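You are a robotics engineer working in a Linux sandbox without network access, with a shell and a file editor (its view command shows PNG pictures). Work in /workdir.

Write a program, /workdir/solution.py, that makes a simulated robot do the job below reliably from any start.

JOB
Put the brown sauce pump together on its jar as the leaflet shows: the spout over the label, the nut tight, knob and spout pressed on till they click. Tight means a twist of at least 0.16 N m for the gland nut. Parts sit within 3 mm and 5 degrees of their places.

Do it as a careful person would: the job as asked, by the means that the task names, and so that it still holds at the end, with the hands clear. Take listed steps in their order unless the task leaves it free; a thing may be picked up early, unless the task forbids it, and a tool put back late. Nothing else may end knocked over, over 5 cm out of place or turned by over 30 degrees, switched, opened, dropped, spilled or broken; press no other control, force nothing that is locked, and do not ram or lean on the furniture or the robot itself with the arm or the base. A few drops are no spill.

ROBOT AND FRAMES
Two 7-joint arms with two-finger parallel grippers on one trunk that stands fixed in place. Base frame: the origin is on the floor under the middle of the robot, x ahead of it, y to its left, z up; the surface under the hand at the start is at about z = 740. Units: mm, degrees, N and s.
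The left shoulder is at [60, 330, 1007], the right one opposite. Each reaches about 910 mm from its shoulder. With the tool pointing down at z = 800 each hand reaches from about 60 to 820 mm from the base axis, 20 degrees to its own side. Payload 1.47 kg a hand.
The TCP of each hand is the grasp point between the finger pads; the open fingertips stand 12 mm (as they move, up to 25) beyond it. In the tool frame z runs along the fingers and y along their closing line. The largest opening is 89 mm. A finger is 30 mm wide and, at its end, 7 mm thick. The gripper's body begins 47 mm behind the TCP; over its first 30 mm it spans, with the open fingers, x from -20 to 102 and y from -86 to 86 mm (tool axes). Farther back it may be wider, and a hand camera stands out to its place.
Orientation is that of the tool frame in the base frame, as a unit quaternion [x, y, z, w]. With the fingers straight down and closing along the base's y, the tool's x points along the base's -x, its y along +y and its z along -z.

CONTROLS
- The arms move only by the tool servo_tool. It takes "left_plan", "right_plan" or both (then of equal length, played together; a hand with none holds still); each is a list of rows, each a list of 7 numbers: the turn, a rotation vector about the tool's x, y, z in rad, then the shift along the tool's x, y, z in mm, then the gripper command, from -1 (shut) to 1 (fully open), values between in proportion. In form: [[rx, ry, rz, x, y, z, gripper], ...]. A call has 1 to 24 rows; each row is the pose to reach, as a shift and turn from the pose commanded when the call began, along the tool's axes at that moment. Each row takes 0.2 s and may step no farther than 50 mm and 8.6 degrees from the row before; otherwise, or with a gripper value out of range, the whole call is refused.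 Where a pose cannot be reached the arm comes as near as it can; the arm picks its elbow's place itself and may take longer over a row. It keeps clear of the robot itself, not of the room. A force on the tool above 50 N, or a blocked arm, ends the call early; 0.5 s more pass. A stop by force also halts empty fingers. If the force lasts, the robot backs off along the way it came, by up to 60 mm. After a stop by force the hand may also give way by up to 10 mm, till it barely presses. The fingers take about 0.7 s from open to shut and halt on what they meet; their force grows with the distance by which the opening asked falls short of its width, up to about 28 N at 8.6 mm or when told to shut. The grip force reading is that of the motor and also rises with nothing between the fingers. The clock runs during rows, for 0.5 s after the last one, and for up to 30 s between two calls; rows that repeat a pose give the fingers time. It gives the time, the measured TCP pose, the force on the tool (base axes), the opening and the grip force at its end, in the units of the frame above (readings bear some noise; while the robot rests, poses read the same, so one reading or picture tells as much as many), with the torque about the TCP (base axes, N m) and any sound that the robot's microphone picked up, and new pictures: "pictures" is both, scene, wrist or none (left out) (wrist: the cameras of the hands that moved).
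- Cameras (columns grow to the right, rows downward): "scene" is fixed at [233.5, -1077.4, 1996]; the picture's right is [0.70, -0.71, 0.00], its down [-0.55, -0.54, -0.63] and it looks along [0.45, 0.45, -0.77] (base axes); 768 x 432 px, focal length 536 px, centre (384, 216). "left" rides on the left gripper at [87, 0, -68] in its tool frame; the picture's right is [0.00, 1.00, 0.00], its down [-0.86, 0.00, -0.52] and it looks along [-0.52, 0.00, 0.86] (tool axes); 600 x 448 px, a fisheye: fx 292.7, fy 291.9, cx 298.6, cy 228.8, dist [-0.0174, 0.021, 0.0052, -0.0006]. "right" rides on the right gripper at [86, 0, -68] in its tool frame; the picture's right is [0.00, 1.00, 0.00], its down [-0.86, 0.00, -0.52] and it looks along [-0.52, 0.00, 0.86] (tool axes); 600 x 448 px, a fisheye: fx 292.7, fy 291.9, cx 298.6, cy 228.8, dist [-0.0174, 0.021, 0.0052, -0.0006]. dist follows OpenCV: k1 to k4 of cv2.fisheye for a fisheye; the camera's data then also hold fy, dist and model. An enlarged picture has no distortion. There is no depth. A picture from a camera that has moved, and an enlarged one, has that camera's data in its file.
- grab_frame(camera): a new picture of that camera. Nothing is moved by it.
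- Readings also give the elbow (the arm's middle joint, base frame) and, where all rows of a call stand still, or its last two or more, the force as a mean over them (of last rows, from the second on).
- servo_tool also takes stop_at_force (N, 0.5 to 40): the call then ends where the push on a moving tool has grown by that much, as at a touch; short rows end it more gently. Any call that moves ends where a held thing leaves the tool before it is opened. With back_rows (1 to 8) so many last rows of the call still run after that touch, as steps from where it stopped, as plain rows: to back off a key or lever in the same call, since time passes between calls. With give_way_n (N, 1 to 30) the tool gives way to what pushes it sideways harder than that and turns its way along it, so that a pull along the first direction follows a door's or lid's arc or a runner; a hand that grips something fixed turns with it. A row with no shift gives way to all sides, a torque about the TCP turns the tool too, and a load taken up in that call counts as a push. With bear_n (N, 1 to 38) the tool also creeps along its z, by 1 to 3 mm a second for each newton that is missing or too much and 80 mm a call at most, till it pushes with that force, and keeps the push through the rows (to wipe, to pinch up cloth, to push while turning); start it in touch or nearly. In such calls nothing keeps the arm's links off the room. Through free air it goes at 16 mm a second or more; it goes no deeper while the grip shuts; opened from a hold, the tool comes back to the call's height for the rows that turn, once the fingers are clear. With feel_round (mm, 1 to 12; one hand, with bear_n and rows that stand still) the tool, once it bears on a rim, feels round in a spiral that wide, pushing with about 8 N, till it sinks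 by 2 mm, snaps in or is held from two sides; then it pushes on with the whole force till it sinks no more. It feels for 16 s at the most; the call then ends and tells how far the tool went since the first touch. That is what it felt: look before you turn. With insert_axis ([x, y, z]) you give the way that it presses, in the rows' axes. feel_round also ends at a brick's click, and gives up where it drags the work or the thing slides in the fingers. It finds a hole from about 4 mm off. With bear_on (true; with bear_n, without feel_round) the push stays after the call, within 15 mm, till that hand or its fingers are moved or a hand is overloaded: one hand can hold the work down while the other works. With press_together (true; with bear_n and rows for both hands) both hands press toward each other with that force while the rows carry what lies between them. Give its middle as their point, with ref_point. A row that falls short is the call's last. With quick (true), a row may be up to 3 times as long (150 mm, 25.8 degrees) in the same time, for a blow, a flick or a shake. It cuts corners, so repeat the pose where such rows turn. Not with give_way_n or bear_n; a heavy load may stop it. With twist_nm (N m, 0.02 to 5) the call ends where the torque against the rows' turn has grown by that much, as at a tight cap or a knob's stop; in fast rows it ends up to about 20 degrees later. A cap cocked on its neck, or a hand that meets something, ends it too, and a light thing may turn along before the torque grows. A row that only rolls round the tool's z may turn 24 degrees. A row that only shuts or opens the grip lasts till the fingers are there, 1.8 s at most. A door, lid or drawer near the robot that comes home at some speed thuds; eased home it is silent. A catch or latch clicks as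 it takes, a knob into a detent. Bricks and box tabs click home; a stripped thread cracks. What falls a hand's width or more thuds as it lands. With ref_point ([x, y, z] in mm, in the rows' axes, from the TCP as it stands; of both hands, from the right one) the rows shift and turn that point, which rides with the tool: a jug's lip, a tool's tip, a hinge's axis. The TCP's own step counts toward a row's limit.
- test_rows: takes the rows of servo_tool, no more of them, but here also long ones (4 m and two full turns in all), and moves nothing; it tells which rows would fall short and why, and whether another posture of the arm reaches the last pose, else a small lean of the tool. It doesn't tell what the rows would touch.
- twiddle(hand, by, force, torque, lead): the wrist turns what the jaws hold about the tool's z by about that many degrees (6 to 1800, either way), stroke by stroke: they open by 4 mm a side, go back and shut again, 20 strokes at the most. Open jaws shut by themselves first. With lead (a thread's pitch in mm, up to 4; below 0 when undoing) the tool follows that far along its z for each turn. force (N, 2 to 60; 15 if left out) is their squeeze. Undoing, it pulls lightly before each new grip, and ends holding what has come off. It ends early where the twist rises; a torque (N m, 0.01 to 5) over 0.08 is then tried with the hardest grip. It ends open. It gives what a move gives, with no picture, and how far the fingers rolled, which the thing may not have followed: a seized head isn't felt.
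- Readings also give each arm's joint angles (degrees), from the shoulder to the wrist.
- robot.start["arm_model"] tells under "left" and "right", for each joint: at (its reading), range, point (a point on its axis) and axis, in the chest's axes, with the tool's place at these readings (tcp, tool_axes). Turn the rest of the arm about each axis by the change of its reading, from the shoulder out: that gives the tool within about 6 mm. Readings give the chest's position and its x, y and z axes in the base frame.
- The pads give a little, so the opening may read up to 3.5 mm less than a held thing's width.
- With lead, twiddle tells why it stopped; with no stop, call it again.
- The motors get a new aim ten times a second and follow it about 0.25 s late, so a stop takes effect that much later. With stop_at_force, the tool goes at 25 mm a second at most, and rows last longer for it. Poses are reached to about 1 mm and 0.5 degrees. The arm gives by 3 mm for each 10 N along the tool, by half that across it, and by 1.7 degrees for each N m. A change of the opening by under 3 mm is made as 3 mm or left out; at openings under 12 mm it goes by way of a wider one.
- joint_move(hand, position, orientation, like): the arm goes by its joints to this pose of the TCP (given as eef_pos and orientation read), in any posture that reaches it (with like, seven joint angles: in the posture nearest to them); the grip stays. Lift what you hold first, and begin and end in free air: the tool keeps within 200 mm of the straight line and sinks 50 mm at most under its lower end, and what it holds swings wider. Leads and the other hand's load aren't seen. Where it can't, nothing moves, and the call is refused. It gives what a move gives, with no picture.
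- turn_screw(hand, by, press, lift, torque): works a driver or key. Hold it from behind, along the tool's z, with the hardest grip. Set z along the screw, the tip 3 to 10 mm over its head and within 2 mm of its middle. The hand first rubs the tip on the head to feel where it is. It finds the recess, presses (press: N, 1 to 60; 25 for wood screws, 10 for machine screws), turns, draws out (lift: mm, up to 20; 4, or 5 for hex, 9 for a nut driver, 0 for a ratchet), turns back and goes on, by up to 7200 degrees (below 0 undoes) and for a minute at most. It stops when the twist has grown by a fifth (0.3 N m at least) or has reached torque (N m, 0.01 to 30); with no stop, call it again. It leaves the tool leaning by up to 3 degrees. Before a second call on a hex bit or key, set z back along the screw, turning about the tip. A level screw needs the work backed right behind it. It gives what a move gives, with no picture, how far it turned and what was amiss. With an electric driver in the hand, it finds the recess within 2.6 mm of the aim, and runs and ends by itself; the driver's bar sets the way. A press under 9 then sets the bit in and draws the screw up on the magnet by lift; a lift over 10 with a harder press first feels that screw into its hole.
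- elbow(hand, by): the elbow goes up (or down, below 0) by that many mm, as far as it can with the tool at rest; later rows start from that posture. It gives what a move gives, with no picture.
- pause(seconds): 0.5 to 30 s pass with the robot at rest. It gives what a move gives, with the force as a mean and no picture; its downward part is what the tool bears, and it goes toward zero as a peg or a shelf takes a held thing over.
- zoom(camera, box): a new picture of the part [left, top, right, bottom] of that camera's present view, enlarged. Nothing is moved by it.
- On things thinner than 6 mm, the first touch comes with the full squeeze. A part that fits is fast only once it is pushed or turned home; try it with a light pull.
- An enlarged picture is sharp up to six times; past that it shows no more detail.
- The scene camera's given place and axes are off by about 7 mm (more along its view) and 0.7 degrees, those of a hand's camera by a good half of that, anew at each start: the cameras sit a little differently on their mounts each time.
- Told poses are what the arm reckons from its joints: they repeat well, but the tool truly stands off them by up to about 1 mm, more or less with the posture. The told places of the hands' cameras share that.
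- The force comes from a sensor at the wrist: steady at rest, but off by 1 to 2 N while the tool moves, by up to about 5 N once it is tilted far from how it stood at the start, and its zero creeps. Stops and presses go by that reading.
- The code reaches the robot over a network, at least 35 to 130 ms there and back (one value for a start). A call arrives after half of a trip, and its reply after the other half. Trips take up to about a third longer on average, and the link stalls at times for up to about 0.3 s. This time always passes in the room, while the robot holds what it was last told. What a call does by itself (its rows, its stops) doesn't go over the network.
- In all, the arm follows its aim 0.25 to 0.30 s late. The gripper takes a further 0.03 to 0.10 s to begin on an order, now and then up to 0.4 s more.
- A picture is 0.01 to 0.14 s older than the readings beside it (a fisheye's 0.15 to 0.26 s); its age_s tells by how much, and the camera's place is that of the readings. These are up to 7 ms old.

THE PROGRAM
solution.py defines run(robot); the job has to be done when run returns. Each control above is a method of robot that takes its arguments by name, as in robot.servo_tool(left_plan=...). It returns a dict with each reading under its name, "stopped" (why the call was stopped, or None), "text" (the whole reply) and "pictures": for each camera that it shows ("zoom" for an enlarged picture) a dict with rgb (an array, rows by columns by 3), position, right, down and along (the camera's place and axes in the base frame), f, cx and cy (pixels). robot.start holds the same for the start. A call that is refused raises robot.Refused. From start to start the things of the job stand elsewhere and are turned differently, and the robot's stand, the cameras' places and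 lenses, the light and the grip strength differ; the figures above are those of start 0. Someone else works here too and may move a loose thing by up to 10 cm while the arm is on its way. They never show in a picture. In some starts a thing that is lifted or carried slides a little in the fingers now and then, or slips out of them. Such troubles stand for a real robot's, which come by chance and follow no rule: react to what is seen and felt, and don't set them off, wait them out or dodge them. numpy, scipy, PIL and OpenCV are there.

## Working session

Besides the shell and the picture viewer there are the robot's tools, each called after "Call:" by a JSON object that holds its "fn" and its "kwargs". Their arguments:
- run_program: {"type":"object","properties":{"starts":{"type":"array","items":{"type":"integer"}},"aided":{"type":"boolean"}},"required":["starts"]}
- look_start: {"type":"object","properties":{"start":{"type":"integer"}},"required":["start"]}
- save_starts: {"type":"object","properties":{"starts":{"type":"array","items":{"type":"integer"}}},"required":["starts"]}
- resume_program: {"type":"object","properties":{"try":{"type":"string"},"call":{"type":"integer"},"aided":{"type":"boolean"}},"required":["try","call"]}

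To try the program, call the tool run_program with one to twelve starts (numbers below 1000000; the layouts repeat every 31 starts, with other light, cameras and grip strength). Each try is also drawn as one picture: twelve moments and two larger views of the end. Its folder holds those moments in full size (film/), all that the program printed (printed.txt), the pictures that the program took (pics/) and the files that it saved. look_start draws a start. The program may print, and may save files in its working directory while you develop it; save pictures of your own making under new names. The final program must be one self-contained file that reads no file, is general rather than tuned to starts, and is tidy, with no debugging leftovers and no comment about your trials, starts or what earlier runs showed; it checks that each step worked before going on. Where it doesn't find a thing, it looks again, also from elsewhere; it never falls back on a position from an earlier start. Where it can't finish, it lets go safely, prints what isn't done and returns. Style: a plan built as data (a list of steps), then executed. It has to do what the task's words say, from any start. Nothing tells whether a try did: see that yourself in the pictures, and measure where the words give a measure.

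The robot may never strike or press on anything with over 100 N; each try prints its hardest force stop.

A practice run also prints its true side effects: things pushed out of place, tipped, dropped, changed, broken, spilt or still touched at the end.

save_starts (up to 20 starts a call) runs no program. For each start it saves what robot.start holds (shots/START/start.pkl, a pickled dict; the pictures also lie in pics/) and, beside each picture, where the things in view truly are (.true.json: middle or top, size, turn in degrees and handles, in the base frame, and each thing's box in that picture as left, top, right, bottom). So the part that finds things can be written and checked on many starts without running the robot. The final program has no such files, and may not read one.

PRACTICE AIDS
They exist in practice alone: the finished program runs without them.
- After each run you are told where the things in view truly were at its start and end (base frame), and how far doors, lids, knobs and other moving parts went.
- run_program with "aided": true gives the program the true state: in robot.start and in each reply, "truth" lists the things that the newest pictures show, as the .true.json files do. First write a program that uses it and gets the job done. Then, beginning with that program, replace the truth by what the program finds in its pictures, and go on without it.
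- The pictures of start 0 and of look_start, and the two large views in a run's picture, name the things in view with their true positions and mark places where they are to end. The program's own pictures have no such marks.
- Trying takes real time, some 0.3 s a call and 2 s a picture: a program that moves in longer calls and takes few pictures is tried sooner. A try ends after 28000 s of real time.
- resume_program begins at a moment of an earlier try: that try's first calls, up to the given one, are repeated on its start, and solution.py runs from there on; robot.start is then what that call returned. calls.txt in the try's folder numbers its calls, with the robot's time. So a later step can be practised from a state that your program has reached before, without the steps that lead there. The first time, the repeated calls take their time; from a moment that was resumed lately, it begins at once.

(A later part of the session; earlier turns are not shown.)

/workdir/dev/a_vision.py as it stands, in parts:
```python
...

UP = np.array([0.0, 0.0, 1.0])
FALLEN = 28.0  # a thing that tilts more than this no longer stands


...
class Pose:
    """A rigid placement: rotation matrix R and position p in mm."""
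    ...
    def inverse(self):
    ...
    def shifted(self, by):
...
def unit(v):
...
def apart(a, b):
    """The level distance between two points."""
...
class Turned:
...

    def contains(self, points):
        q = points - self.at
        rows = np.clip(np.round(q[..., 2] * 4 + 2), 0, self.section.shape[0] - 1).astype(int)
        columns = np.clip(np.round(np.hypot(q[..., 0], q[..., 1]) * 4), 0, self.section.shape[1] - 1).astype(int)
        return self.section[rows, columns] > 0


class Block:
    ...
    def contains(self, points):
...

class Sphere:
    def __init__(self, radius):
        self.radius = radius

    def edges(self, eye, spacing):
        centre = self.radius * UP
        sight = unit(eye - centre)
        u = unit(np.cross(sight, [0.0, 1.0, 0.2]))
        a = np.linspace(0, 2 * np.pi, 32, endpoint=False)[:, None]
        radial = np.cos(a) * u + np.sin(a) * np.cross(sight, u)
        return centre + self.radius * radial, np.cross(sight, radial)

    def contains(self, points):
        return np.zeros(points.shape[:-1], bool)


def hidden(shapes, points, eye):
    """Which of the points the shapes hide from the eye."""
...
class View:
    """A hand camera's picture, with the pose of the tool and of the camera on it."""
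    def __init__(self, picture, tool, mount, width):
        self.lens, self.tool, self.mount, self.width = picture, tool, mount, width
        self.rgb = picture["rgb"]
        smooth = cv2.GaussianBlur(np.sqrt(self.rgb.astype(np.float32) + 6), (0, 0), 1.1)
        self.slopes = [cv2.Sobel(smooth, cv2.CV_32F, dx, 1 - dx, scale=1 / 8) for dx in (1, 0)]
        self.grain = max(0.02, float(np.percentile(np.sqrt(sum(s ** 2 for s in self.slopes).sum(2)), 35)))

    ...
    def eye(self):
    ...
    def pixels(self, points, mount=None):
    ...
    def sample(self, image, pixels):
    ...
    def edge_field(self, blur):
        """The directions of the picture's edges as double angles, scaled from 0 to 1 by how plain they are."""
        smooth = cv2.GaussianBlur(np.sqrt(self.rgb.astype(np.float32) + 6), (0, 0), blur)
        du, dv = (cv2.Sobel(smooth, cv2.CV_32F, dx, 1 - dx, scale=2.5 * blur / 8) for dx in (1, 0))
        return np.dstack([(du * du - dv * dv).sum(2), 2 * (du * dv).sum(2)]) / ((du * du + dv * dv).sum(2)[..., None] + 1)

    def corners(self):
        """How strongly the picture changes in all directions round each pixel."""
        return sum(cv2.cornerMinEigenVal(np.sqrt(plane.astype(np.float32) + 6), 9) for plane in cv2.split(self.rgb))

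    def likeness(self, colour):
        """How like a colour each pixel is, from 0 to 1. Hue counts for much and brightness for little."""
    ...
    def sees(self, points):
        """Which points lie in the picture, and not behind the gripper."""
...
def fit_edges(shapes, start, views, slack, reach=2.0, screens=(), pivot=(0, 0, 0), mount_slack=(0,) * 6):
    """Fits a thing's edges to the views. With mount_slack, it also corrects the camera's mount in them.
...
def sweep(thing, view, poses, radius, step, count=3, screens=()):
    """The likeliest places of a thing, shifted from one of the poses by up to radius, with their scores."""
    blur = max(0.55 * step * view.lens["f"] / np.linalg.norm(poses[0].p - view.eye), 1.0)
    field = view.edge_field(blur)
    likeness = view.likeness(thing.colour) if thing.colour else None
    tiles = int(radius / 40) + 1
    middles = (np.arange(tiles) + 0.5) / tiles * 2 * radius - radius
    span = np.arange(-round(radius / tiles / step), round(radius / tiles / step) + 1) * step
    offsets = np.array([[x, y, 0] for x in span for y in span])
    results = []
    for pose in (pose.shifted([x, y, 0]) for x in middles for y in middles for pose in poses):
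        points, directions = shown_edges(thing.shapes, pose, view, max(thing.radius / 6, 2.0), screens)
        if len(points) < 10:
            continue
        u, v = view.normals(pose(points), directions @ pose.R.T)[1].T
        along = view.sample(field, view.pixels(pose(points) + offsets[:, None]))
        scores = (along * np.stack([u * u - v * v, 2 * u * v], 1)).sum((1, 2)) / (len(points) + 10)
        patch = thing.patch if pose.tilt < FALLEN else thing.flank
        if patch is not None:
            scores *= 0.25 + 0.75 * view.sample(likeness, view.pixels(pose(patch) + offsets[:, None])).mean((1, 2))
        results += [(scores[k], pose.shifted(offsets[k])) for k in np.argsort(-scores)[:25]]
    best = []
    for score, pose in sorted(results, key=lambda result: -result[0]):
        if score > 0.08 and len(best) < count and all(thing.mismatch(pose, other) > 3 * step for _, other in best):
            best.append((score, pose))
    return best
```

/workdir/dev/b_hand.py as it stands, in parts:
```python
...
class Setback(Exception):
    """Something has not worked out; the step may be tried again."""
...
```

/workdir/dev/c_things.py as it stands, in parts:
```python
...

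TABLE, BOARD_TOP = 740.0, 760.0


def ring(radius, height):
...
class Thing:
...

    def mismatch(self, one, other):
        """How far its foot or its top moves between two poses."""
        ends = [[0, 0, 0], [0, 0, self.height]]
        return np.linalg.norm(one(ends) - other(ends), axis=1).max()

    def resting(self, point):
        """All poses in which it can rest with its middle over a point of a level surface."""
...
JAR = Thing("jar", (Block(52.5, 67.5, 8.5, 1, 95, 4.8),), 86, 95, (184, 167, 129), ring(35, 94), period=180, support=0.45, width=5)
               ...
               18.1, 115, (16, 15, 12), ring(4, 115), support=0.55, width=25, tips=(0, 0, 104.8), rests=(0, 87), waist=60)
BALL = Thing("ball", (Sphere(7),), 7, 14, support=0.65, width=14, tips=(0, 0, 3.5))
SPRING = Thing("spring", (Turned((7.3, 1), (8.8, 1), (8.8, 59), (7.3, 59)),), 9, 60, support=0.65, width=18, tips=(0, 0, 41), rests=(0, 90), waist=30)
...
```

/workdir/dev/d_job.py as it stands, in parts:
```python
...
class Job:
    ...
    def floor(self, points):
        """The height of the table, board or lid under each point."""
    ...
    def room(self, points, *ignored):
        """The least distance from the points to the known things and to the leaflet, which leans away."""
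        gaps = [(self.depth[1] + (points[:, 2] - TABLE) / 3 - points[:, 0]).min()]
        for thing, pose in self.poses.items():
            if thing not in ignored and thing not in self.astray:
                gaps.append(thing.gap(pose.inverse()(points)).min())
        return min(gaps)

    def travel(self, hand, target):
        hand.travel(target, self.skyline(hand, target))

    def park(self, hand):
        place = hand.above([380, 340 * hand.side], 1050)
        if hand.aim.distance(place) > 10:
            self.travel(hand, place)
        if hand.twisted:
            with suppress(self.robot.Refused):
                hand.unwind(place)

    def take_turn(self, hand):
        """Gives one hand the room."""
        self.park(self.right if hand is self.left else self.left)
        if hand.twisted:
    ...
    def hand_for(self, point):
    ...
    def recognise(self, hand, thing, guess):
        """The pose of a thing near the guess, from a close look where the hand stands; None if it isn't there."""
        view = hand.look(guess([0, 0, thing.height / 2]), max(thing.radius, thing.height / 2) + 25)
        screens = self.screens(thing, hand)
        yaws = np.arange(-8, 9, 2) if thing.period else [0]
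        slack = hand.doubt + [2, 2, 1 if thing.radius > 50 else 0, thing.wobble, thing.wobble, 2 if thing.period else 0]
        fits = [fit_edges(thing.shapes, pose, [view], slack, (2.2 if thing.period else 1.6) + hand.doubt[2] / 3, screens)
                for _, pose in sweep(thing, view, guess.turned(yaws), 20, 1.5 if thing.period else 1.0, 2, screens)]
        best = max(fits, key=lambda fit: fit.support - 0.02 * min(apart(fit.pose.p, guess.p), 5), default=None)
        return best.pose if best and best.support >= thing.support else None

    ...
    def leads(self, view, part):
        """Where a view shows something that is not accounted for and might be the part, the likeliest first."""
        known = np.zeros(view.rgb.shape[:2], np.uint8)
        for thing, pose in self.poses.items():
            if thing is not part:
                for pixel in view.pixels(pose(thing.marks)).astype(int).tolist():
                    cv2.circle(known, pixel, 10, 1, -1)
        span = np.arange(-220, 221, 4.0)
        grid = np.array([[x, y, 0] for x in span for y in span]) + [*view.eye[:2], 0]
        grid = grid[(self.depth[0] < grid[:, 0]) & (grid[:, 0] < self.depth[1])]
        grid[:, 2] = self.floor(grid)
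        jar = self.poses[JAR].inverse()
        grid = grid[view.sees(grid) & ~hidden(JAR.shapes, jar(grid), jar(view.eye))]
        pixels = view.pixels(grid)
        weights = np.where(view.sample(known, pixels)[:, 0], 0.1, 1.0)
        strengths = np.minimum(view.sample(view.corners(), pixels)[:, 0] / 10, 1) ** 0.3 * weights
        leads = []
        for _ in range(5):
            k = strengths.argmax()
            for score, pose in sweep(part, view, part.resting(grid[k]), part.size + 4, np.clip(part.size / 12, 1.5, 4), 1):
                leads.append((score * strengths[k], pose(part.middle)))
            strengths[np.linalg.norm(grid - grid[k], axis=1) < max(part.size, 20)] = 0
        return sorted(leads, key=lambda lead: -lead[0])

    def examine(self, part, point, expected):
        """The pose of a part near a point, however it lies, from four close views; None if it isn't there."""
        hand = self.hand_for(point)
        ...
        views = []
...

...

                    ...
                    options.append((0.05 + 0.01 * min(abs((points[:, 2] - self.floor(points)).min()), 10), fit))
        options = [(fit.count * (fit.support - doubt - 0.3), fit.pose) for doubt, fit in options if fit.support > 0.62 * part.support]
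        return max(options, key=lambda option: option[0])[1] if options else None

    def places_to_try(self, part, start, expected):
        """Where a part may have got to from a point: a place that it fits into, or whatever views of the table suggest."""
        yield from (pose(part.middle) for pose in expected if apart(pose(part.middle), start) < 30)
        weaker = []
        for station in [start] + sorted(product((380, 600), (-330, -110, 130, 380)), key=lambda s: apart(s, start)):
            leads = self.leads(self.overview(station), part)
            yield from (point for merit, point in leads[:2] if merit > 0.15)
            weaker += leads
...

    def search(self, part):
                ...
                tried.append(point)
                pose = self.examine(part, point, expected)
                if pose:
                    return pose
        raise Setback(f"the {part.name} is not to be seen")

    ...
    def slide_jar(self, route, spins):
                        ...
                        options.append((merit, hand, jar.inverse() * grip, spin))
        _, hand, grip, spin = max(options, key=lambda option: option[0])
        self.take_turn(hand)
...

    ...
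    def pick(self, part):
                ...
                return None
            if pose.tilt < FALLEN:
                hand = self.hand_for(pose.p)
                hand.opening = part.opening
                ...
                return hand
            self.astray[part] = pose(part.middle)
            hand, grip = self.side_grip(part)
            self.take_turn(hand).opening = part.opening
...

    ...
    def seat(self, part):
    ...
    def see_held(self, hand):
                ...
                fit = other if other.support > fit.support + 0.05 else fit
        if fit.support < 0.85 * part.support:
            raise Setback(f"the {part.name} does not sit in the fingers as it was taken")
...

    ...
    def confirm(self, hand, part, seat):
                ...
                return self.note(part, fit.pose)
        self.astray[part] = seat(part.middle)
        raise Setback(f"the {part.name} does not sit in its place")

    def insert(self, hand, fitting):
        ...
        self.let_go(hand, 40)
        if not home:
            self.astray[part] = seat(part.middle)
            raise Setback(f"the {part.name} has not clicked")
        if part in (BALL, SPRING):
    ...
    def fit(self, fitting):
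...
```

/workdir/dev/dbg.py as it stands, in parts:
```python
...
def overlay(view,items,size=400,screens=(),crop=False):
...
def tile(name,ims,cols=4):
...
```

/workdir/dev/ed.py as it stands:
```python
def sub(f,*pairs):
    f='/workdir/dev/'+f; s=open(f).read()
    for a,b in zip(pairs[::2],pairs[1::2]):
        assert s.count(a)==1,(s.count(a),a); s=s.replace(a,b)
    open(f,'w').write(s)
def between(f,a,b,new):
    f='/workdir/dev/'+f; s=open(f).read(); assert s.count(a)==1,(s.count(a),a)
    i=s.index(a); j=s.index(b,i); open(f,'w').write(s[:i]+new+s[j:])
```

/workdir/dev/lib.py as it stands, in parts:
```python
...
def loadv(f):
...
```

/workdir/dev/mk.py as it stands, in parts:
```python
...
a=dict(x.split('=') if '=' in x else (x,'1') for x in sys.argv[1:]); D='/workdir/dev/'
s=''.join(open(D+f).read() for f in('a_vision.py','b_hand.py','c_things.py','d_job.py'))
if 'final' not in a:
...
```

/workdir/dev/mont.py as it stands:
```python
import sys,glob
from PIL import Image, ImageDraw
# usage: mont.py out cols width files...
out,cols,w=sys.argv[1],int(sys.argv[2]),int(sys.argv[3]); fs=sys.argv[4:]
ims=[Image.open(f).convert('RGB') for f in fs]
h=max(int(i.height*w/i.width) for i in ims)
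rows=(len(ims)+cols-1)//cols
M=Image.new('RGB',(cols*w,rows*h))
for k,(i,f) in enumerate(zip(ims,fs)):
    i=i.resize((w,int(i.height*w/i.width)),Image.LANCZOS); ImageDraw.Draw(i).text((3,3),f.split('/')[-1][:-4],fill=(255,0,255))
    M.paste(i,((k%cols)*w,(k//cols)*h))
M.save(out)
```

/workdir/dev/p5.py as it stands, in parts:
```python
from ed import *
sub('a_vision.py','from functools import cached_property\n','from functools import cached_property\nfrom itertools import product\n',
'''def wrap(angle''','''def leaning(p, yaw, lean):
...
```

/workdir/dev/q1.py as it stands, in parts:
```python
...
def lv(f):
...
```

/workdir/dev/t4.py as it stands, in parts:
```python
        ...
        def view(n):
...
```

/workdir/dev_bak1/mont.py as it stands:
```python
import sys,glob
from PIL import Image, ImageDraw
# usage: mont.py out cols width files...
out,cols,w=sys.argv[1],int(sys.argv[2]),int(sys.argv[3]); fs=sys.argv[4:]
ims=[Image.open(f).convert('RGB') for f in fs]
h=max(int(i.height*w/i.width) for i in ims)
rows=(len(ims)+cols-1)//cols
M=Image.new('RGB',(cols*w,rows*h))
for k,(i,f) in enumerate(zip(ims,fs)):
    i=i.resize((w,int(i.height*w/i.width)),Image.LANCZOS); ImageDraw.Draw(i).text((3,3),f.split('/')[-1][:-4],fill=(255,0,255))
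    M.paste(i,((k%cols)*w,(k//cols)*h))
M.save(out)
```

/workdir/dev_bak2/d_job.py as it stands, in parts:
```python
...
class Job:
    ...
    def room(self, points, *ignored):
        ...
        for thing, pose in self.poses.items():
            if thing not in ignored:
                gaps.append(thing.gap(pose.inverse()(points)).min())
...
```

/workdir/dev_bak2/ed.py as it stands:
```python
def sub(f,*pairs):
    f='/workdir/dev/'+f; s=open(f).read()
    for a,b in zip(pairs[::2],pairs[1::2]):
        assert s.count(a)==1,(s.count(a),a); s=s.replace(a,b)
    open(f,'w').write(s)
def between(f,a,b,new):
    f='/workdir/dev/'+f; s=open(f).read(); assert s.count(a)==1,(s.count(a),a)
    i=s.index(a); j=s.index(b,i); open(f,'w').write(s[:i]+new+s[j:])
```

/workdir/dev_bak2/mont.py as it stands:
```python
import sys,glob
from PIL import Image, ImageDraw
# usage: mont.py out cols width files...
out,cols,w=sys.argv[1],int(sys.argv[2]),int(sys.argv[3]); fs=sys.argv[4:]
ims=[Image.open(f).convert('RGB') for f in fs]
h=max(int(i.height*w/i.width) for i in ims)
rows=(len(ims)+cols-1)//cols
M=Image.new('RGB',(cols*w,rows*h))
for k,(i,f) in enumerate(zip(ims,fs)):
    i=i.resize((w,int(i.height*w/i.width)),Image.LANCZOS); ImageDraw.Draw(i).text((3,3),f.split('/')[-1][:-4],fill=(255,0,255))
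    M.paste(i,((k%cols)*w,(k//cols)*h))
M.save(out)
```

Call:
{"fn": "run_program", "kwargs": {"starts": [0,2,4], "aided": true}}

```text
start 0: the program ran to its end; ended at 491 s after 309 calls; force stops 0; side effects: none; picture: runs/032_start0/film.png
truly, at the start (base frame, mm): brown sauce jar middle [571.0, 136.0, 787.0], turned 135.0 degrees; sauce pump lid middle [647.0, 371.0, 774.0], turned -92.0 degrees; barrel seal middle [467.0, -86.0, 765.0], turned -76.0 degrees; pump barrel middle [448.0, 404.0, 797.0], turned 165.0 degrees; valve ball middle [511.0, 345.0, 774.0], turned -92.0 degrees; pump spring middle [594.0, -183.0, 790.0], turned -76.0 degrees; pump plunger middle [682.0, -162.0, 795.0], turned -76.0 degrees; rod guide middle [484.0, -154.0, 768.0], turned -76.0 degrees; gland nut middle [545.0, -87.0, 780.0], turned -76.0 degrees; plunger knob middle [505.0, -219.0, 774.0], turned -76.0 degrees; pump spout middle [630.0, -61.0, 784.0], turned -76.0 degrees; blue peg board middle [581.0, -130.0, 761.0], turned -76.0 degrees; blue drying board middle [602.0, 392.0, 754.0], turned -92.0 degrees
truly, at the end (base frame, mm): brown sauce jar middle [395.0, 46.0, 787.0], turned -90.0 degrees; sauce pump lid middle [393.0, 46.0, 841.0], turned -90.0 degrees; barrel seal middle [415.0, 46.0, 852.0], turned -69.0 degrees; pump barrel middle [435.0, 280.0, 797.0], turned 174.0 degrees; valve ball middle [511.0, 345.0, 774.0], turned -92.0 degrees; pump spring middle [594.0, -183.0, 790.0], turned -76.0 degrees; pump plunger middle [682.0, -162.0, 795.0], turned -76.0 degrees; rod guide middle [547.0, -183.0, 768.0], turned -78.0 degrees; gland nut middle [545.0, -87.0, 780.0], turned -76.0 degrees; plunger knob middle [505.0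, -219.0, 774.0], turned -76.0 degrees; pump spout middle [630.0, -61.0, 784.0], turned -76.0 degrees; blue drying board middle [602.0, 392.0, 754.0], turned -92.0 degrees; blue peg board middle [581.0, -130.0, 761.0], turned -76.0 degrees
true the right camera: the rod guide is no longer in its place
hang the barrel in the seal: the barrel has slipped out of the fingers
hang the barrel in the seal: the left arm does not reach that far
hang the barrel in the seal: the left arm does not reach that far
hang the barrel in the seal: the left arm does not reach that far
hang the barrel in the seal: the left arm does not reach that far
hang the barrel in the seal: the left arm does not reach that far
Not done: hang the barrel in the seal; drop the ball in the barrel; put the spring in the barrel; stand the plunger on the spring; slide the guide down the rod; set the nut on the neck; tighten the nut; press the knob on; press the spout in; take the hands away

start 2: the program ran to its end; ended at 564 s after 374 calls; force stops 0; side effects: none; picture: runs/032_start2/film.png
truly, at the start (base frame, mm): brown sauce jar middle [648.0, 131.0, 787.0], turned 171.0 degrees; sauce pump lid middle [674.0, 333.0, 774.0], turned -91.0 degrees; barrel seal middle [521.0, -121.0, 765.0], turned -87.0 degrees; pump barrel middle [502.0, 480.0, 797.0], turned 62.0 degrees; valve ball middle [538.0, 306.0, 774.0], turned -91.0 degrees; pump spring middle [628.0, -241.0, 790.0], turned -87.0 degrees; pump plunger middle [718.0, -236.0, 795.0], turned -87.0 degrees; rod guide middle [525.0, -191.0, 768.0], turned -87.0 degrees; gland nut middle [597.0, -137.0, 780.0], turned -87.0 degrees; plunger knob middle [534.0, -259.0, 774.0], turned -87.0 degrees; pump spout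 middle [685.0, -127.0, 784.0], turned -87.0 degrees; blue peg board middle [625.0, -186.0, 761.0], turned -87.0 degrees; blue drying board middle [629.0, 354.0, 754.0], turned -91.0 degrees
truly, at the end (base frame, mm): brown sauce jar middle [395.0, 35.0, 787.0], turned -90.0 degrees; sauce pump lid middle [394.0, 36.0, 841.0], turned -90.0 degrees; barrel seal middle [416.0, 36.0, 852.0], turned -92.0 degrees; pump barrel middle [416.0, 36.0, 815.0], turned 37.0 degrees; valve ball middle [531.0, 282.0, 767.0], turned 174.0 degrees; pump spring middle [628.0, -241.0, 790.0], turned -87.0 degrees; pump plunger middle [718.0, -236.0, 795.0], turned -87.0 degrees; rod guide middle [525.0, -191.0, 768.0], turned -87.0 degrees; gland nut middle [597.0, -137.0, 780.0], turned -87.0 degrees; plunger knob middle [534.0, -259.0, 774.0], turned -87.0 degrees; pump spout middle [685.0, -127.0, 784.0], turned -87.0 degrees; blue drying board middle [629.0, 354.0, 754.0], turned -91.0 degrees; blue peg board middle [625.0, -186.0, 761.0], turned -87.0 degrees
lay the lid on the jar: the fingers missed the lid
lay the lid on the jar: the lid has slipped out of the fingers
drop the ball in the barrel: the fingers missed the ball
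drop the ball in the barrel: the fingers missed the ball
drop the ball in the barrel: the fingers missed the ball
drop the ball in the barrel: the fingers missed the ball
drop the ball in the barrel: the fingers missed the ball
drop the ball in the barrel: the fingers missed the ball
Not done: drop the ball in the barrel; put the spring in the barrel; stand the plunger on the spring; slide the guide down the rod; set the nut on the neck; tighten the nut; press the knob on; press the spout in; take the hands away

start 4: the program ran to its end; ended at 632 s after 433 calls; force stops 0; side effects: none; picture: runs/032_start4/film.png
truly, at the start (base frame, mm): brown sauce jar middle [682.0, -28.0, 787.0], turned 95.0 degrees; sauce pump lid middle [705.0, 230.0, 774.0], turned -90.0 degrees; barrel seal middle [520.0, -154.0, 765.0], turned -88.0 degrees; pump barrel middle [376.0, 303.0, 797.0], turned 0.0 degrees; valve ball middle [570.0, 200.0, 774.0], turned -90.0 degrees; pump spring middle [625.0, -275.0, 790.0], turned -88.0 degrees; pump plunger middle [715.0, -271.0, 795.0], turned -88.0 degrees; rod guide middle [523.0, -224.0, 768.0], turned -88.0 degrees; gland nut middle [596.0, -171.0, 780.0], turned -88.0 degrees; plunger knob middle [531.0, -291.0, 774.0], turned -88.0 degrees; pump spout middle [684.0, -162.0, 784.0], turned -88.0 degrees; blue peg board middle [623.0, -220.0, 761.0], turned -88.0 degrees; blue drying board middle [660.0, 250.0, 754.0], turned -90.0 degrees
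truly, at the end (base frame, mm): brown sauce jar middle [396.0, 36.0, 787.0], turned -90.0 degrees; sauce pump lid middle [397.0, 36.0, 841.0], turned -90.0 degrees; barrel seal middle [419.0, 36.0, 852.0], turned -92.0 degrees; pump barrel middle [420.0, 37.0, 815.0], turned -28.0 degrees; valve ball middle [407.0, 199.0, 747.0], turned -112.0 degrees; pump spring middle [625.0, -275.0, 790.0], turned -88.0 degrees; pump plunger middle [715.0, -271.0, 795.0], turned -88.0 degrees; rod guide middle [523.0, -224.0, 768.0], turned -88.0 degrees; gland nut middle [596.0, -171.0, 780.0], turned -88.0 degrees; plunger knob middle [531.0, -291.0, 774.0], turned -88.0 degrees; pump spout middle [684.0, -162.0, 784.0], turned -88.0 degrees; blue drying board middle [602.0, 229.0, 754.0], turned -100.0 degrees; blue peg board middle [623.0, -220.0, 761.0], turned -88.0 degrees
hang the barrel in the seal: the barrel has slipped out of the fingers
drop the ball in the barrel: the ball has slipped out of the fingers
drop the ball in the barrel: the ball has slipped out of the fingers
drop the ball in the barrel: the ball has slipped out of the fingers
drop the ball in the barrel: the ball has slipped out of the fingers
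drop the ball in the barrel: the ball has slipped out of the fingers
drop the ball in the barrel: the ball has slipped out of the fingers
Not done: drop the ball in the barrel; put the spring in the barrel; stand the plunger on the spring; slide the guide down the rod; set the nut on the neck; tighten the nut; press the knob on; press the spout in; take the hands away
```

```bash
cd /workdir; python3 dev/sm.py 032; grep -A22 -m1 "side_grip" runs/032_start0/log.txt | cut -c1-260; grep -B12 -A3 -m2 "missed the ball" runs/032_start2/log.txt | cut -c1-230
```

```text
##### 032_start0
[52 #38] !! SETBACK the rod guide is no longer in its place
[52 #39] true the right camera | WORLD guide [484.0, -154.0] z[760.0, 776.0] yaw -76.0 tilt 0 -> [547.0, -183.0] z[760.0, 776.0] yaw -78.0 tilt 0
[212 #139] lay the lid on the jar | held v14 0.69 tilt 0
[312 #214] !! DROPPED barrel [434.9 260.2 890.7]
[347 #233] hang the barrel in the seal | .  {} p [202.4, 401.6, 927.6] F [-0.2, 0.2, 0.4]  w 88.8 | ["left hand out of reach, approached as far as the arm can: row 9 (row 9: the arm would meet the robot's body; short by 19.0 mm and 2.0 degre
[347 #233] !! SETBACK the left arm does not reach that far
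[382 #251] hang the barrel in the seal | .  {} p [205.8, 400.0, 927.5] F [0.0, 0.7, 0.3]  w 88.8 | ["left hand out of reach, approached as far as the arm can: row 9 (row 9: the arm would meet the robot's body; short by 18.0 mm and 2.0 degree
[382 #251] !! SETBACK the left arm does not reach that far
[416 #269] hang the barrel in the seal | .  {} p [205.5, 399.3, 927.8] F [-0.4, 0.3, 0.0]  w 88.8 | ["left hand out of reach, approached as far as the arm can: row 9 (row 9: the arm would meet the robot's body; short by 20.0 mm and 2.0 degre
[416 #269] !! SETBACK the left arm does not reach that far
[450 #287] hang the barrel in the seal | .  {} p [206.4, 397.3, 927.9] F [0.3, 0.3, -0.2]  w 88.8 | ["left hand out of reach, approached as far as the arm can: row 9 (row 9: the arm would meet the robot's body; short by 20.0 mm and 2.0 degre
[450 #287] !! SETBACK the left arm does not reach that far
[484 #305] hang the barrel in the seal | .  {} p [205.9, 400.1, 929.6] F [-0.8, 0.5, 0.6]  w 88.8 | ["left hand out of reach, approached as far as the arm can: row 9 (row 9: the arm would meet the robot's body; short by 24.0 mm and 3.0 degre
[484 #305] !! SETBACK the left arm does not reach that far
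[491 #309] END
   touches lid:1 seal:1
##### 032_start2
[164 #106] !! SETBACK the fingers missed the lid
[208 #139]    examine v16 lid at [676. 328. 773.] -> none [675. 331.8 766.2] tilt 17 sup 0.06 n 1962 TRUE [606.0, 376.0, 774.0] tilt 0 1s
[236 #154]    examine v18 lid at [605. 376. 774.] -> OK [605.3 375.7 774. ] tilt 0 sup 0.71 n 1947 TRUE [606.0, 376.0, 774.0] tilt 0 4s
[261 #168] !! DROPPED lid [526.2 289.7 881.3]
[262 #170] lay the lid on the jar | WORLD ball [538.0, 306.0] z[767.0, 781.0] yaw -91.0 tilt 0 -> [528.0, 297.0] z[756.0, 778.0] yaw -131.0 tilt 38
[314 #199]    examine v23 lid at [505. 308. 754.] -> OK [505. 304.1 774. ] tilt 0 sup 0.74 n 1940 TRUE [506.0, 305.0, 774.0] tilt 0 7s
[339 #208] lay the lid on the jar | held v24 0.69 tilt 1
[473 #307] !! SETBACK the fingers missed the ball
[488 #318] !! SETBACK the fingers missed the ball
[502 #329] !! SETBACK the fingers missed the ball
[524 #346] !! SETBACK the fingers missed the ball
[540 #358] !! SETBACK the fingers missed the ball
[557 #370] !! SETBACK the fingers missed the ball
[564 #374] END
   touches barrel:1
##### 032_start4
[259 #187] !! DROPPED barrel [380.6 273.5 883.8]
[304 #217]    examine v25 barrel at [379. 301. 798.] -> OK [377.6 302.5 797.5] tilt 0 sup 0.74 n 1324 TRUE [378.0, 302.0, 797.0] tilt 0 5s
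[368 #258] !! DROPPED ball [569.9 199.4 875.1]
[407 #285]    examine v34 ball at [569. 198. 774.] -> OK [569.4 198.4 767. ] tilt 0 sup 0.71 n 128 TRUE [407.0, 199.0, 747.0] tilt 64 0s
[421 #294] drop the ball in the barrel | .  {} p [569.6, 198.2, 884.3] F [0.2, 0.0, 0.1]  w 0.0 | stopped in row 7 (left hand): the held thing left the tool; the commanded pose is now the measured one []
[421 #295] drop the ball in the barrel | WORLD drying [660.0, 250.0] z[740.0, 768.0] yaw -90.0 tilt 0 -> [649.0, 243.0] z[740.0, 768.0] yaw -91.0 tilt 0
[458 #320]    examine v38 ball at [558. 193. 767.] -> OK [557.2 193.3 767. ] tilt 0 sup 0.75 n 128 TRUE [407.0, 199.0, 747.0] tilt 64 0s
[472 #327] drop the ball in the barrel | .  {} p [548.5, 181.9, 925.8] F [0.0, -0.4, 0.2]  w 0.0 | stopped in row 13 (left hand): the held thing left the tool; the commanded pose is now the measured one []
[472 #328] drop the ball in the barrel | WORLD drying [649.0, 243.0] z[740.0, 768.0] yaw -91.0 tilt 0 -> [621.0, 228.0] z[740.0, 768.0] yaw -95.0 tilt 0
[512 #354]    examine v42 ball at [526. 185. 767.] -> OK [526.2 184.4 767. ] tilt 0 sup 0.69 n 128 TRUE [407.0, 199.0, 747.0] tilt 64 0s
[525 #362] drop the ball in the barrel | .  {} p [526.3, 184.3, 878.8] F [0.1, -0.5, 0.7]  w 0.0 | stopped in row 7 (left hand): the held thing left the tool; the commanded pose is now the measured one []
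[525 #363] drop the ball in the barrel | WORLD drying [621.0, 228.0] z[740.0, 768.0] yaw -95.0 tilt 0 -> [609.0, 227.0] z[740.0, 768.0] yaw -97.0 tilt 0
[564 #389]    examine v46 ball at [513. 187. 767.] -> OK [513.2 186.9 767. ] tilt 0 sup 0.72 n 128 TRUE [407.0, 199.0, 747.0] tilt 64 0s
[574 #396] drop the ball in the barrel | .  {} p [514.1, 187.0, 872.9] F [0.0, -0.1, 0.3]  w 0.0 | stopped in row 6 (left hand): the held thing left the tool; the commanded pose is now the measured one []
[574 #397] drop the ball in the barrel | WORLD drying [609.0, 227.0] z[740.0, 768.0] yaw -97.0 tilt 0 -> [603.0, 229.0] z[740.0, 768.0] yaw -99.0 tilt 0
[615 #423]    examine v50 ball at [505. 192. 767.] -> OK [505.6 192.3 767. ] tilt 0 sup 0.69 n 128 TRUE [407.0, 199.0, 747.0] tilt 64 0s
[624 #429] drop the ball in the barrel | .  {} p [505.4, 191.8, 819.3] F [0.0, -0.4, -0.1]  w 0.0 | stopped in row 4 (left hand): the held thing left the tool; the commanded pose is now the measured one []
[632 #433] END
   touches 
[444 #288]      . touch [415.1, 36.2, 986.2] F [-0.2, 0.0, -1.1] 
[448 #291]    enter probe [-0.6 -0.2  0. ] mouth [415.8  36.4 857.1] foot [413.9  36.8 850.5] F [-0.2  0.2 -0.4]
[456 #293]      . touch [414.4, 35.7, 888.5] F [-0.5, -0.2, 0.3] 
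[456 #293]    let_go foot [415.4  36.  757.7] F [-0.5 -0.2  0.3]
[457 #294]    open_to 41 -> w 41.0 sq 0.0 p [414.4  35.7 888.5] F [-0.3 -0.2  0.2]
[461 #298]    v35 confirm barrel sup 0.86 n 228 p [415.6  36.2 757.1] yaw -90.5 d [0.4 0.2 0. ] [0. 0. 0.] TRUE [416.0, 36.0] z[758.0, 873.0] yaw 37.0 tilt 0
[461 #299]   WORLD barrel [502.0, 480.0] z[740.0, 855.0] yaw 62.0 tilt 0 -> [416.0, 36.0] z[758.0, 873.0] yaw 37.0 tilt 0
[461 #299] == drop the ball in the barrel
[466 #302]    v36 recognise ball sup 0.66 n 32 p [526.4 298.1 767. ] yaw -91.7 d [0.1 0.1 0. ] [0. 0. 0.] TRUE [528.0, 297.0] z[756.0, 778.0] yaw -131.0 tilt 38
[466 #302]    v36 recognise ball sup 0.66 n 32 p [523.9 295.9 767. ] yaw -91.7 d [-0.4  0.9  0. ] [0. 0. 0.] TRUE [528.0, 297.0] z[756.0, 778.0] yaw -131.0 tilt 38
[472 #306]    open_to 0 -> w 0.0 sq 20.7 p [527.1 297.9 797.2] F [-0.4 -0.2  3. ]
[473 #307]    open_to 30 -> w 29.9 sq 0.1 p [525.9 297.6 795.9] F [-0.1 -0.1  0.2]
[473 #307] !! SETBACK the fingers missed the ball
[473 #308]   WORLD ball [528.0, 297.0] z[756.0, 778.0] yaw -131.0 tilt 38 -> [531.0, 288.0] z[755.0, 779.0] yaw -168.0 tilt 114
[477 #310] == drop the ball in the barrel
[480 #313]    v37 recognise ball sup 0.72 n 32 p [534.  302.9 767. ] yaw -91.7 d [-0.3 -1.3  0. ] [0. 0. 0.] TRUE [531.0, 288.0] z[755.0, 779.0] yaw -168.0 tilt 114
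[480 #313]    v37 recognise ball sup 0.78 n 32 p [528.3 288.4 767. ] yaw -91.7 d [-0.1 -0.8  0. ] [0. 0. 0.] TRUE [531.0, 288.0] z[755.0, 779.0] yaw -168.0 tilt 114
[486 #317]    open_to 0 -> w 0.0 sq 21.9 p [528.  288.7 797.1] F [-0.3 -0.3  2.1]
[488 #318]    open_to 30 -> w 29.9 sq 0.0 p [528.1 288.6 795.9] F [-0.5 -0.2  0.5]
[488 #318] !! SETBACK the fingers missed the ball
[488 #319]   WORLD ball [531.0, 288.0] z[755.0, 779.0] yaw -168.0 tilt 114 -> [535.0, 280.0] z[758.0, 776.0] yaw 168.0 tilt 165
[492 #321] == drop the ball in the barrel
[494 #324]    v38 recognise ball sup 0.84 n 32 p [533.7 303.9 767. ] yaw -91.7 d [-0.5  0.5  0. ] [0. 0. 0.] TRUE [535.0, 280.0] z[758.0, 776.0] yaw 168.0 tilt 165
```

```bash
cd /workdir; grep -h "leads" runs/032_start*/log.txt | cut -c1-250 | head -12; python3 dev/mont.py /tmp/a.jpg 3 660 $(ls runs/032_start0/*leads.jpg | head -1) $(ls runs/032_start4/*ball_leads.jpg | head -1) runs/032_start4/v034_ball_examine.jpg runs/032_start4/v038_ball_examine.jpg runs/032_start2/v036* runs/032_start2/v038* $(ls runs/032_start4/*ball_recognise.jpg | head -1) $(ls runs/032_start4/*ball_see_held.jpg | head -1) runs/032_start2/v023*
```

```text
[340 #232]    leads barrel eye [ 351.  226. 1119.] 0.33[176. 395. 756.] 0.29[452.  -9. 855.] 0.28[180. 398. 756.] 0.22[511. 295. 776.] 0.15[472. 438. 776.]TRUE [435.0, 280.0, 797.0] tilt 0
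[374 #250]    leads barrel eye [ 351.  227. 1119.] 0.33[179. 392. 756.] 0.28[451.  -8. 854.] 0.24[179. 391. 756.] 0.21[510. 296. 776.] 0.15[471. 439. 776.]TRUE [435.0, 280.0, 797.0] tilt 0
[408 #268]    leads barrel eye [ 350.  227. 1118.] 0.36[179. 392. 756.] 0.27[451.  -8. 854.] 0.24[179. 391. 756.] 0.21[510. 296. 776.] 0.16[471. 435. 776.]TRUE [435.0, 280.0, 797.0] tilt 0
[442 #286]    leads barrel eye [ 350.  227. 1119.] 0.37[179. 391. 756.] 0.29[451.  -9. 854.] 0.22[514. 295. 776.] 0.16[475. 438. 776.] 0.13[443.  47. 756.]TRUE [435.0, 280.0, 797.0] tilt 0
[477 #304]    leads barrel eye [ 351.  226. 1119.] 0.31[176. 395. 756.] 0.26[452.  -9. 854.] 0.22[510. 295. 776.] 0.20[180. 398. 756.] 0.14[472. 438. 776.]TRUE [435.0, 280.0, 797.0] tilt 0
[214 #142]    leads lid eye [ 602.  292. 1113.] 0.53[605. 376. 774.] 0.16[603. 376. 774.] 0.07[603. 389. 754.] 0.06[597. 405. 754.] 0.02[583. 306. 754.]TRUE [606.0, 376.0, 774.0] tilt 0
[290 #187]    leads lid eye [ 450.  260. 1114.] 0.40[505. 308. 754.] 0.16[503. 302. 774.] 0.09[511. 317. 774.] 0.03[455.  44. 754.]TRUE [506.0, 305.0, 774.0] tilt 0
[286 #205]    leads barrel eye [ 306.  244. 1106.] 0.33[379. 301. 798.] 0.21[223. 241. 756.] 0.19[219. 239. 756.] 0.18[443.  41. 756.] 0.12[374.  29. 756.]TRUE [378.0, 302.0, 797.0] tilt 0ls: cannot access 'runs/032_start4/*ball_leads.jpg': No such file or directory
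ls: cannot access 'runs/032_start4/*ball_see_held.jpg': No such file or directory
```

View /tmp/a.jpg

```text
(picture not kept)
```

```bash
cd /workdir/dev; cat > p6.py <<'E'
from ed import *
between('a_vision.py','class Sphere:','    def contains(self, points):\n        return np.zeros','''class Sphere:
    """A mirror ball. It shows its outline and, more plainly, the horizon."""

    def __init__(self, radius):
        self.radius = radius

    def edges(self, eye, spacing):
        centre = self.radius * UP
        sight = unit(eye - centre)
        a = np.linspace(0, 2 * np.pi, 24, endpoint=False)[:, None]
        u = unit(np.cross(sight, [0.0, 1.0, 0.2]))
        outline = np.cos(a) * u + np.sin(a) * np.cross(sight, u)
        horizon = unit(sight + np.hstack([np.cos(a), np.sin(a), 0 * a - 0.07]))
        return (centre + self.radius * np.vstack([outline, horizon]),
                np.vstack([unit(np.roll(loop, -1, 0) - np.roll(loop, 1, 0)) for loop in (outline, horizon)]))

''')
E
python3 p6.py; ls /workdir/runs/028_start1*/ | grep ball | head -5; cat > q6.py <<'E'
from q2 import *
ims=[]
def col(v,pose): 
    px=v.pixels(pose(np.vstack([ring(1.5,13.5),ring(3,13)]))); return np.median(v.sample(cv2.blur(v.rgb,(5,5)),px),0).astype(int),v.sample(v.likeness((160,148,120)),px).mean().round(2)
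for f in sorted(glob.glob('/workdir/runs/02[68]_*/*ball_*.pkl'))[::3]:
    V,n,start,screens,T=loadv(f)
    if 'held' in f: fit=fit_edges(BALL.shapes,start,V,[1,.3,.03,0,0,0],1.6)
    else: fit=max((fit_edges(BALL.shapes,p,V,[2,2,0,0,0,0],1.6) for _,p in sweep(BALL,V[0],[start],20,1,2)),key=lambda f:f.support)
    print(f[-32:],'%.2f'%fit.support,fit.pose.p if 'held' in f else fit.pose.p[:2]-T['ball']['centre'][:2],col(V[0],fit.pose)); ims.append(overlay(V[0],[(BALL.shapes,fit.pose)],150,crop=True))
for s in (6,8,10,13,18):
    T,P=pickle.load(open(f'/workdir/runs/030_start{s}/T.pkl','rb')); V=[lv(f'/workdir/runs/030_start{s}/c_ball_{k}.pkl') for k in range(3)]; c=np.array(T['ball']['centre'])
    F=[fit_edges(BALL.shapes,p,V,[3,3,0,0,0,0],2.5) for _,p in sweep(BALL,V[0],[Pose(c-7*UP)],20,1.5,3)]
    print(s,[('%.2f'%f.support,(f.pose.p-c)[:2]) for f in F],col(V[0],F[0].pose)); ims.append(overlay(V[0],[(BALL.shapes,F[0].pose)],150,crop=True))
for f in sorted(glob.glob('/workdir/runs/032_start4/x*ball.pkl'))[:3]:
    vs,n,p,poses,built,T=pickle.load(open(f,'rb')); V=[View(l,Pose(**t),Pose(**m),w) for l,t,m,w in vs]
    for z in (760,767):
        F=[fit_edges(BALL.shapes,q,V,[3,3,0,0,0,0],2.5) for _,q in sweep(BALL,V[0],[Pose([*p['p'][:2],z])],20,1.5,3)]
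        print('cup',z,['%.2f'%f.support for f in F],col(V[0],F[0].pose))
tile('/tmp/a.jpg',ims,11)
E
python3 q6.py
```

```text
v023_ball_recognise.jpg
v023_ball_recognise.pkl
v024_ball_see_held.jpg
v024_ball_see_held.pkl
v023_ball_recognise.jpg
_start10/v023_ball_recognise.pkl 0.92 [-0.92 -0.4 ] (array([101,  92,  78]), np.float32(0.59))
6_start11/v022_ball_see_held.pkl 0.77 [-0.72 -0.25 28.8 ] (array([36, 33, 28]), np.float32(0.25))
_start13/v021_ball_recognise.pkl 0.79 [-0.35  0.06] (array([105,  90,  78]), np.float32(0.51))
6_start14/v022_ball_see_held.pkl 0.30 [ 0.84 -0.43 28.7 ] (array([135, 100,  59]), np.float32(0.19))
6_start4/v023_ball_recognise.pkl 0.92 [-0.74 -0.73] (array([98, 87, 66]), np.float32(0.55))
26_start6/v024_ball_see_held.pkl 0.64 [ 1.33 -0.36 28.3 ] (array([41, 41, 38]), np.float32(0.26))
6_start8/v021_ball_recognise.pkl 0.85 [0.69 0.46] (array([119, 105,  86]), np.float32(0.56))
26_start9/v022_ball_see_held.pkl 0.70 [-1.79 -0.07 29.  ] (array([50, 46, 40]), np.float32(0.29))
_start16/v023_ball_recognise.pkl 0.94 [-0.16 -0.68] (array([95, 83, 64]), np.float32(0.57))
8_start17/v025_ball_see_held.pkl 0.66 [-0.84 -0.25 29.4 ] (array([40, 36, 32]), np.float32(0.24))
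_start31/v023_ball_recognise.pkl 0.96 [-0.68  0.1 ] (array([91, 81, 63]), np.float32(0.54))
8_start32/v024_ball_see_held.pkl 0.81 [-0.71 -0.01 29.2 ] (array([41, 37, 29]), np.float32(0.33))
_start35/v023_ball_recognise.pkl 0.92 [-0.74 -0.39] (array([99, 82, 63]), np.float32(0.48))
8_start37/v024_ball_see_held.pkl 0.68 [-0.2  -0.31 28.7 ] (array([42, 42, 37]), np.float32(0.26))
6 [('0.94', array([0.13, 0.1 ])), ('0.31', array([-3.73, -0.9 ]))] (array([119, 103,  83]), np.float32(0.65))
8 [('0.93', array([0.66, 0.5 ])), ('0.55', array([-2.1 , -0.57]))] (array([124, 101,  79]), np.float32(0.63))
10 [('0.96', array([0.12, 0.22])), ('0.53', array([-2.73,  0.9 ])), ('0.53', array([0.77, 2.98]))] (array([105,  97,  81]), np.float32(0.55))
13 [('0.62', array([1.3 , 1.08])), ('0.59', array([-2.43, -1.05]))] (array([120, 115,  97]), np.float32(0.56))
18 [('0.78', array([ 0.01, -0.28])), ('0.53', array([-3.1 , -0.74]))] (array([97, 93, 78]), np.float32(0.5))
cup 760 ['0.62', '0.45'] (array([48, 60, 69]), np.float32(0.01))
cup 767 ['0.41', '0.42'] (array([49, 64, 75]), np.float32(0.01))
cup 760 ['0.55', '0.62'] (array([51, 64, 73]), np.float32(0.01))
cup 767 ['0.49', '0.35'] (array([49, 63, 72]), np.float32(0.01))
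cup 760 ['0.70', '0.57'] (array([50, 64, 73]), np.float32(0.01))
cup 767 ['0.48', '0.39'] (array([47, 61, 71]), np.float32(0.01))
```

View /tmp/a.jpg

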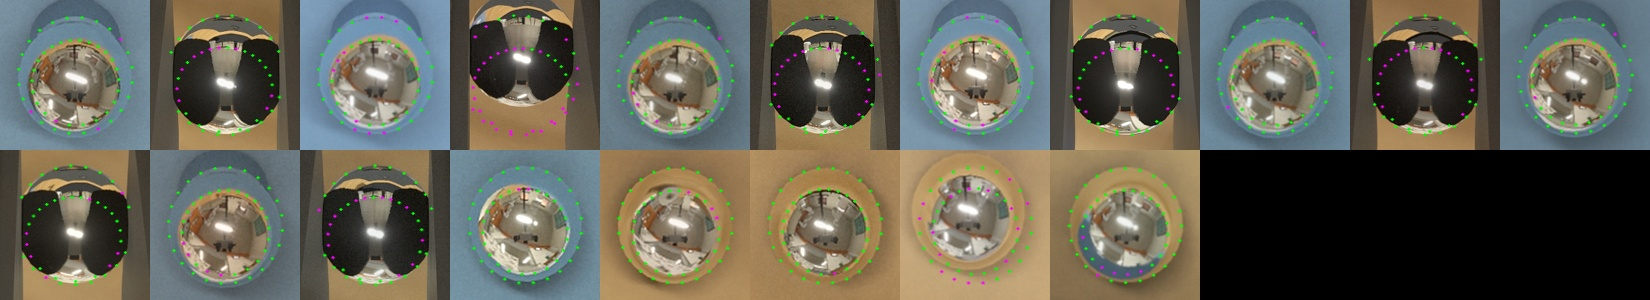

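```bash
cd /workdir/dev; cat > p7.py <<'E'
from ed import *
sub('c_things.py','7, 14, support=0.65','7, 14, (110, 98, 80), ring(2.5, 13), ring(2.5, 13), support=0.65',
'''    def mismatch(''','''    def coloured_at(self, pose):
        """The points that show its colour in a pose, if there are any."""
        return self.patch if pose.tilt < FALLEN else self.flank

    def belied(self, pose, view):
        """Whether a view lacks its colour where a pose would put it. Only a dye is trusted, not a reflection."""
        points = self.coloured_at(pose)
        if self.flank is None or points is None:
            return False
        return view.sample(view.likeness(self.colour), view.pixels(pose(points))).mean() < 0.1

    def mismatch(''')
sub('c_things.py','Only a dye is trusted, not a reflection.','Things without a flank vary too much.')
sub('a_vision.py','patch = thing.patch if pose.tilt < FALLEN else thing.flank','patch = thing.coloured_at(pose)',
'UP = np.array([0.0, 0.0, 1.0])\nFALLEN = 28.0  # a thing that tilts more than this no longer stands\n','UP = np.array([0.0, 0.0, 1.0])\n',
'''        self.grain = max(''','''        self.interest = np.ones(self.rgb.shape[:2], np.float32)
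        self.grain = max(''',
'''        return np.dstack([(du * du - dv * dv).sum(2), 2 * (du * dv).sum(2)]) / ((du * du + dv * dv).sum(2)[..., None] + 1)
''','''        scale = self.interest / ((du * du + dv * dv).sum(2) + 1)
        return np.dstack([(du * du - dv * dv).sum(2) * scale, 2 * (du * dv).sum(2) * scale])
''','''        """How strongly the picture changes in all directions round each pixel."""
        return sum(cv2.cornerMinEigenVal(np.sqrt(plane.astype(np.float32) + 6), 9) for plane in cv2.split(self.rgb))
''','''        """How strongly the picture changes in all directions round each pixel, from 0 to 1."""
        change = sum(cv2.cornerMinEigenVal(np.sqrt(plane.astype(np.float32) + 6), 9) for plane in cv2.split(self.rgb))
        return np.clip(change / 6, 0, 1) ** 0.4 * self.interest

    def discount(self, points, radius):
        """Makes a search pay little heed to what lies within some pixels of the points."""
        for pixel in self.pixels(points).astype(int).tolist():
            cv2.circle(self.interest, pixel, radius, 0.2, -1)
''')
sub('c_things.py','TABLE, BOARD_TOP = 740.0, 760.0\n','TABLE = 740.0\nFALLEN = 28.0  # a thing that tilts more than this no longer stands\n')
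between('d_job.py','        known = np.zeros(view.rgb','        return sorted(leads','''        for thing, pose in self.poses.items():
            if thing is not part:
                view.discount(pose(thing.points), 3)
                view.discount(pose(thing.marks), 9)
        span = np.arange(-220, 221, 4.0)
        grid = np.array([[x, y, 0] for x in span for y in span]) + [*view.eye[:2], 0]
        grid = grid[(max(self.depth[0], 210) < grid[:, 0]) & (grid[:, 0] < self.depth[1])]
        grid[:, 2] = self.floor(grid)
        jar = self.poses[JAR].inverse()
        grid = grid[view.sees(grid) & ~hidden(JAR.shapes, jar(grid), jar(view.eye))]
        strengths, leads = view.sample(view.corners(), view.pixels(grid))[:, 0], []
        for _ in range(5):
            k = strengths.argmax()
            slope = (view.eye - grid[k]) * [1, 1, 0] / (view.eye - grid[k])[2]
            rests = [pose.shifted(slope * (pose(part.middle) - grid[k])[2]) for pose in part.resting(grid[k])]
            for score, pose in sweep(part, view, rests, part.size + 4, np.clip(part.size / 15, 1.5, 4), 1):
                leads.append((score * strengths[k], pose(part.middle)))
            strengths[np.linalg.norm(grid - grid[k], axis=1) < max(part.size, 20)] = 0
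''')
sub('d_job.py','''        best = max(fits, key=lambda fit: fit.support - 0.02''','''        fits = [fit for fit in fits if fit.support >= thing.support and not thing.belied(fit.pose, view)]
        best = max(fits, key=lambda fit: fit.support - 0.02''','return best.pose if best and best.support >= thing.support else None','return best.pose if best else None',
'''        options = [(fit.count * (fit.support - doubt - 0.3), fit.pose) for doubt, fit in options if fit.support > 0.62 * part.support]
        return max(options, key=lambda option: option[0])[1] if options else None
''','''        for _, fit in sorted(options, key=lambda option: option[1].count * (0.3 + option[0] - option[1].support)):
            if fit.support > 0.62 * part.support and not all(part.belied(fit.pose, view) for view in views):
                return fit.pose
        return None
''','''        yield from (pose(part.middle) for pose in expected if apart(pose(part.middle), start) < 30)
''','''        if part in self.astray:
            yield from (pose(part.middle) for pose in expected if apart(pose(part.middle), start) < 30)
''','''                pose = self.examine(part, point, expected)
                if pose:
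                    return pose
''','''                with suppress(Setback):
                    if pose := self.examine(part, point, expected):
                        return pose
''','if merit > 0.15)','if merit > 0.1)','if fit.support < 0.85 * part.support:','if fit.support < 0.8 * part.support:',
'''            if pose.tilt < FALLEN:
                hand = self.hand_for(pose.p)''','''            self.astray[part] = pose(part.middle)  # until it is in its seat
            if pose.tilt < FALLEN:
                hand = self.hand_for(pose.p)''','''            self.astray[part] = pose(part.middle)
            hand, grip''','''            hand, grip''',
'''            if thing not in ignored and thing not in self.astray:''','''            if thing not in ignored:''',
'''        if not home:
            self.astray[part] = seat(part.middle)
''','''        self.astray[part] = seat(part.middle)
        if not home:
''','''        self.astray[part] = seat(part.middle)
        raise Setback(f"the {part.name} does not sit in its place")''','''        raise Setback(f"the {part.name} does not sit in its place")''')
E
python3 p7.py; grep -n BOARD_TOP *.py | head -3; cd ..; python3 dev/mk.py keep=0 tail=e19a.py
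```

```text
p7.py:34:sub('c_things.py','TABLE, BOARD_TOP = 740.0, 760.0\n','TABLE = 740.0\nFALLEN = 28.0  # a thing that tilts more than this no longer stands\n')
```

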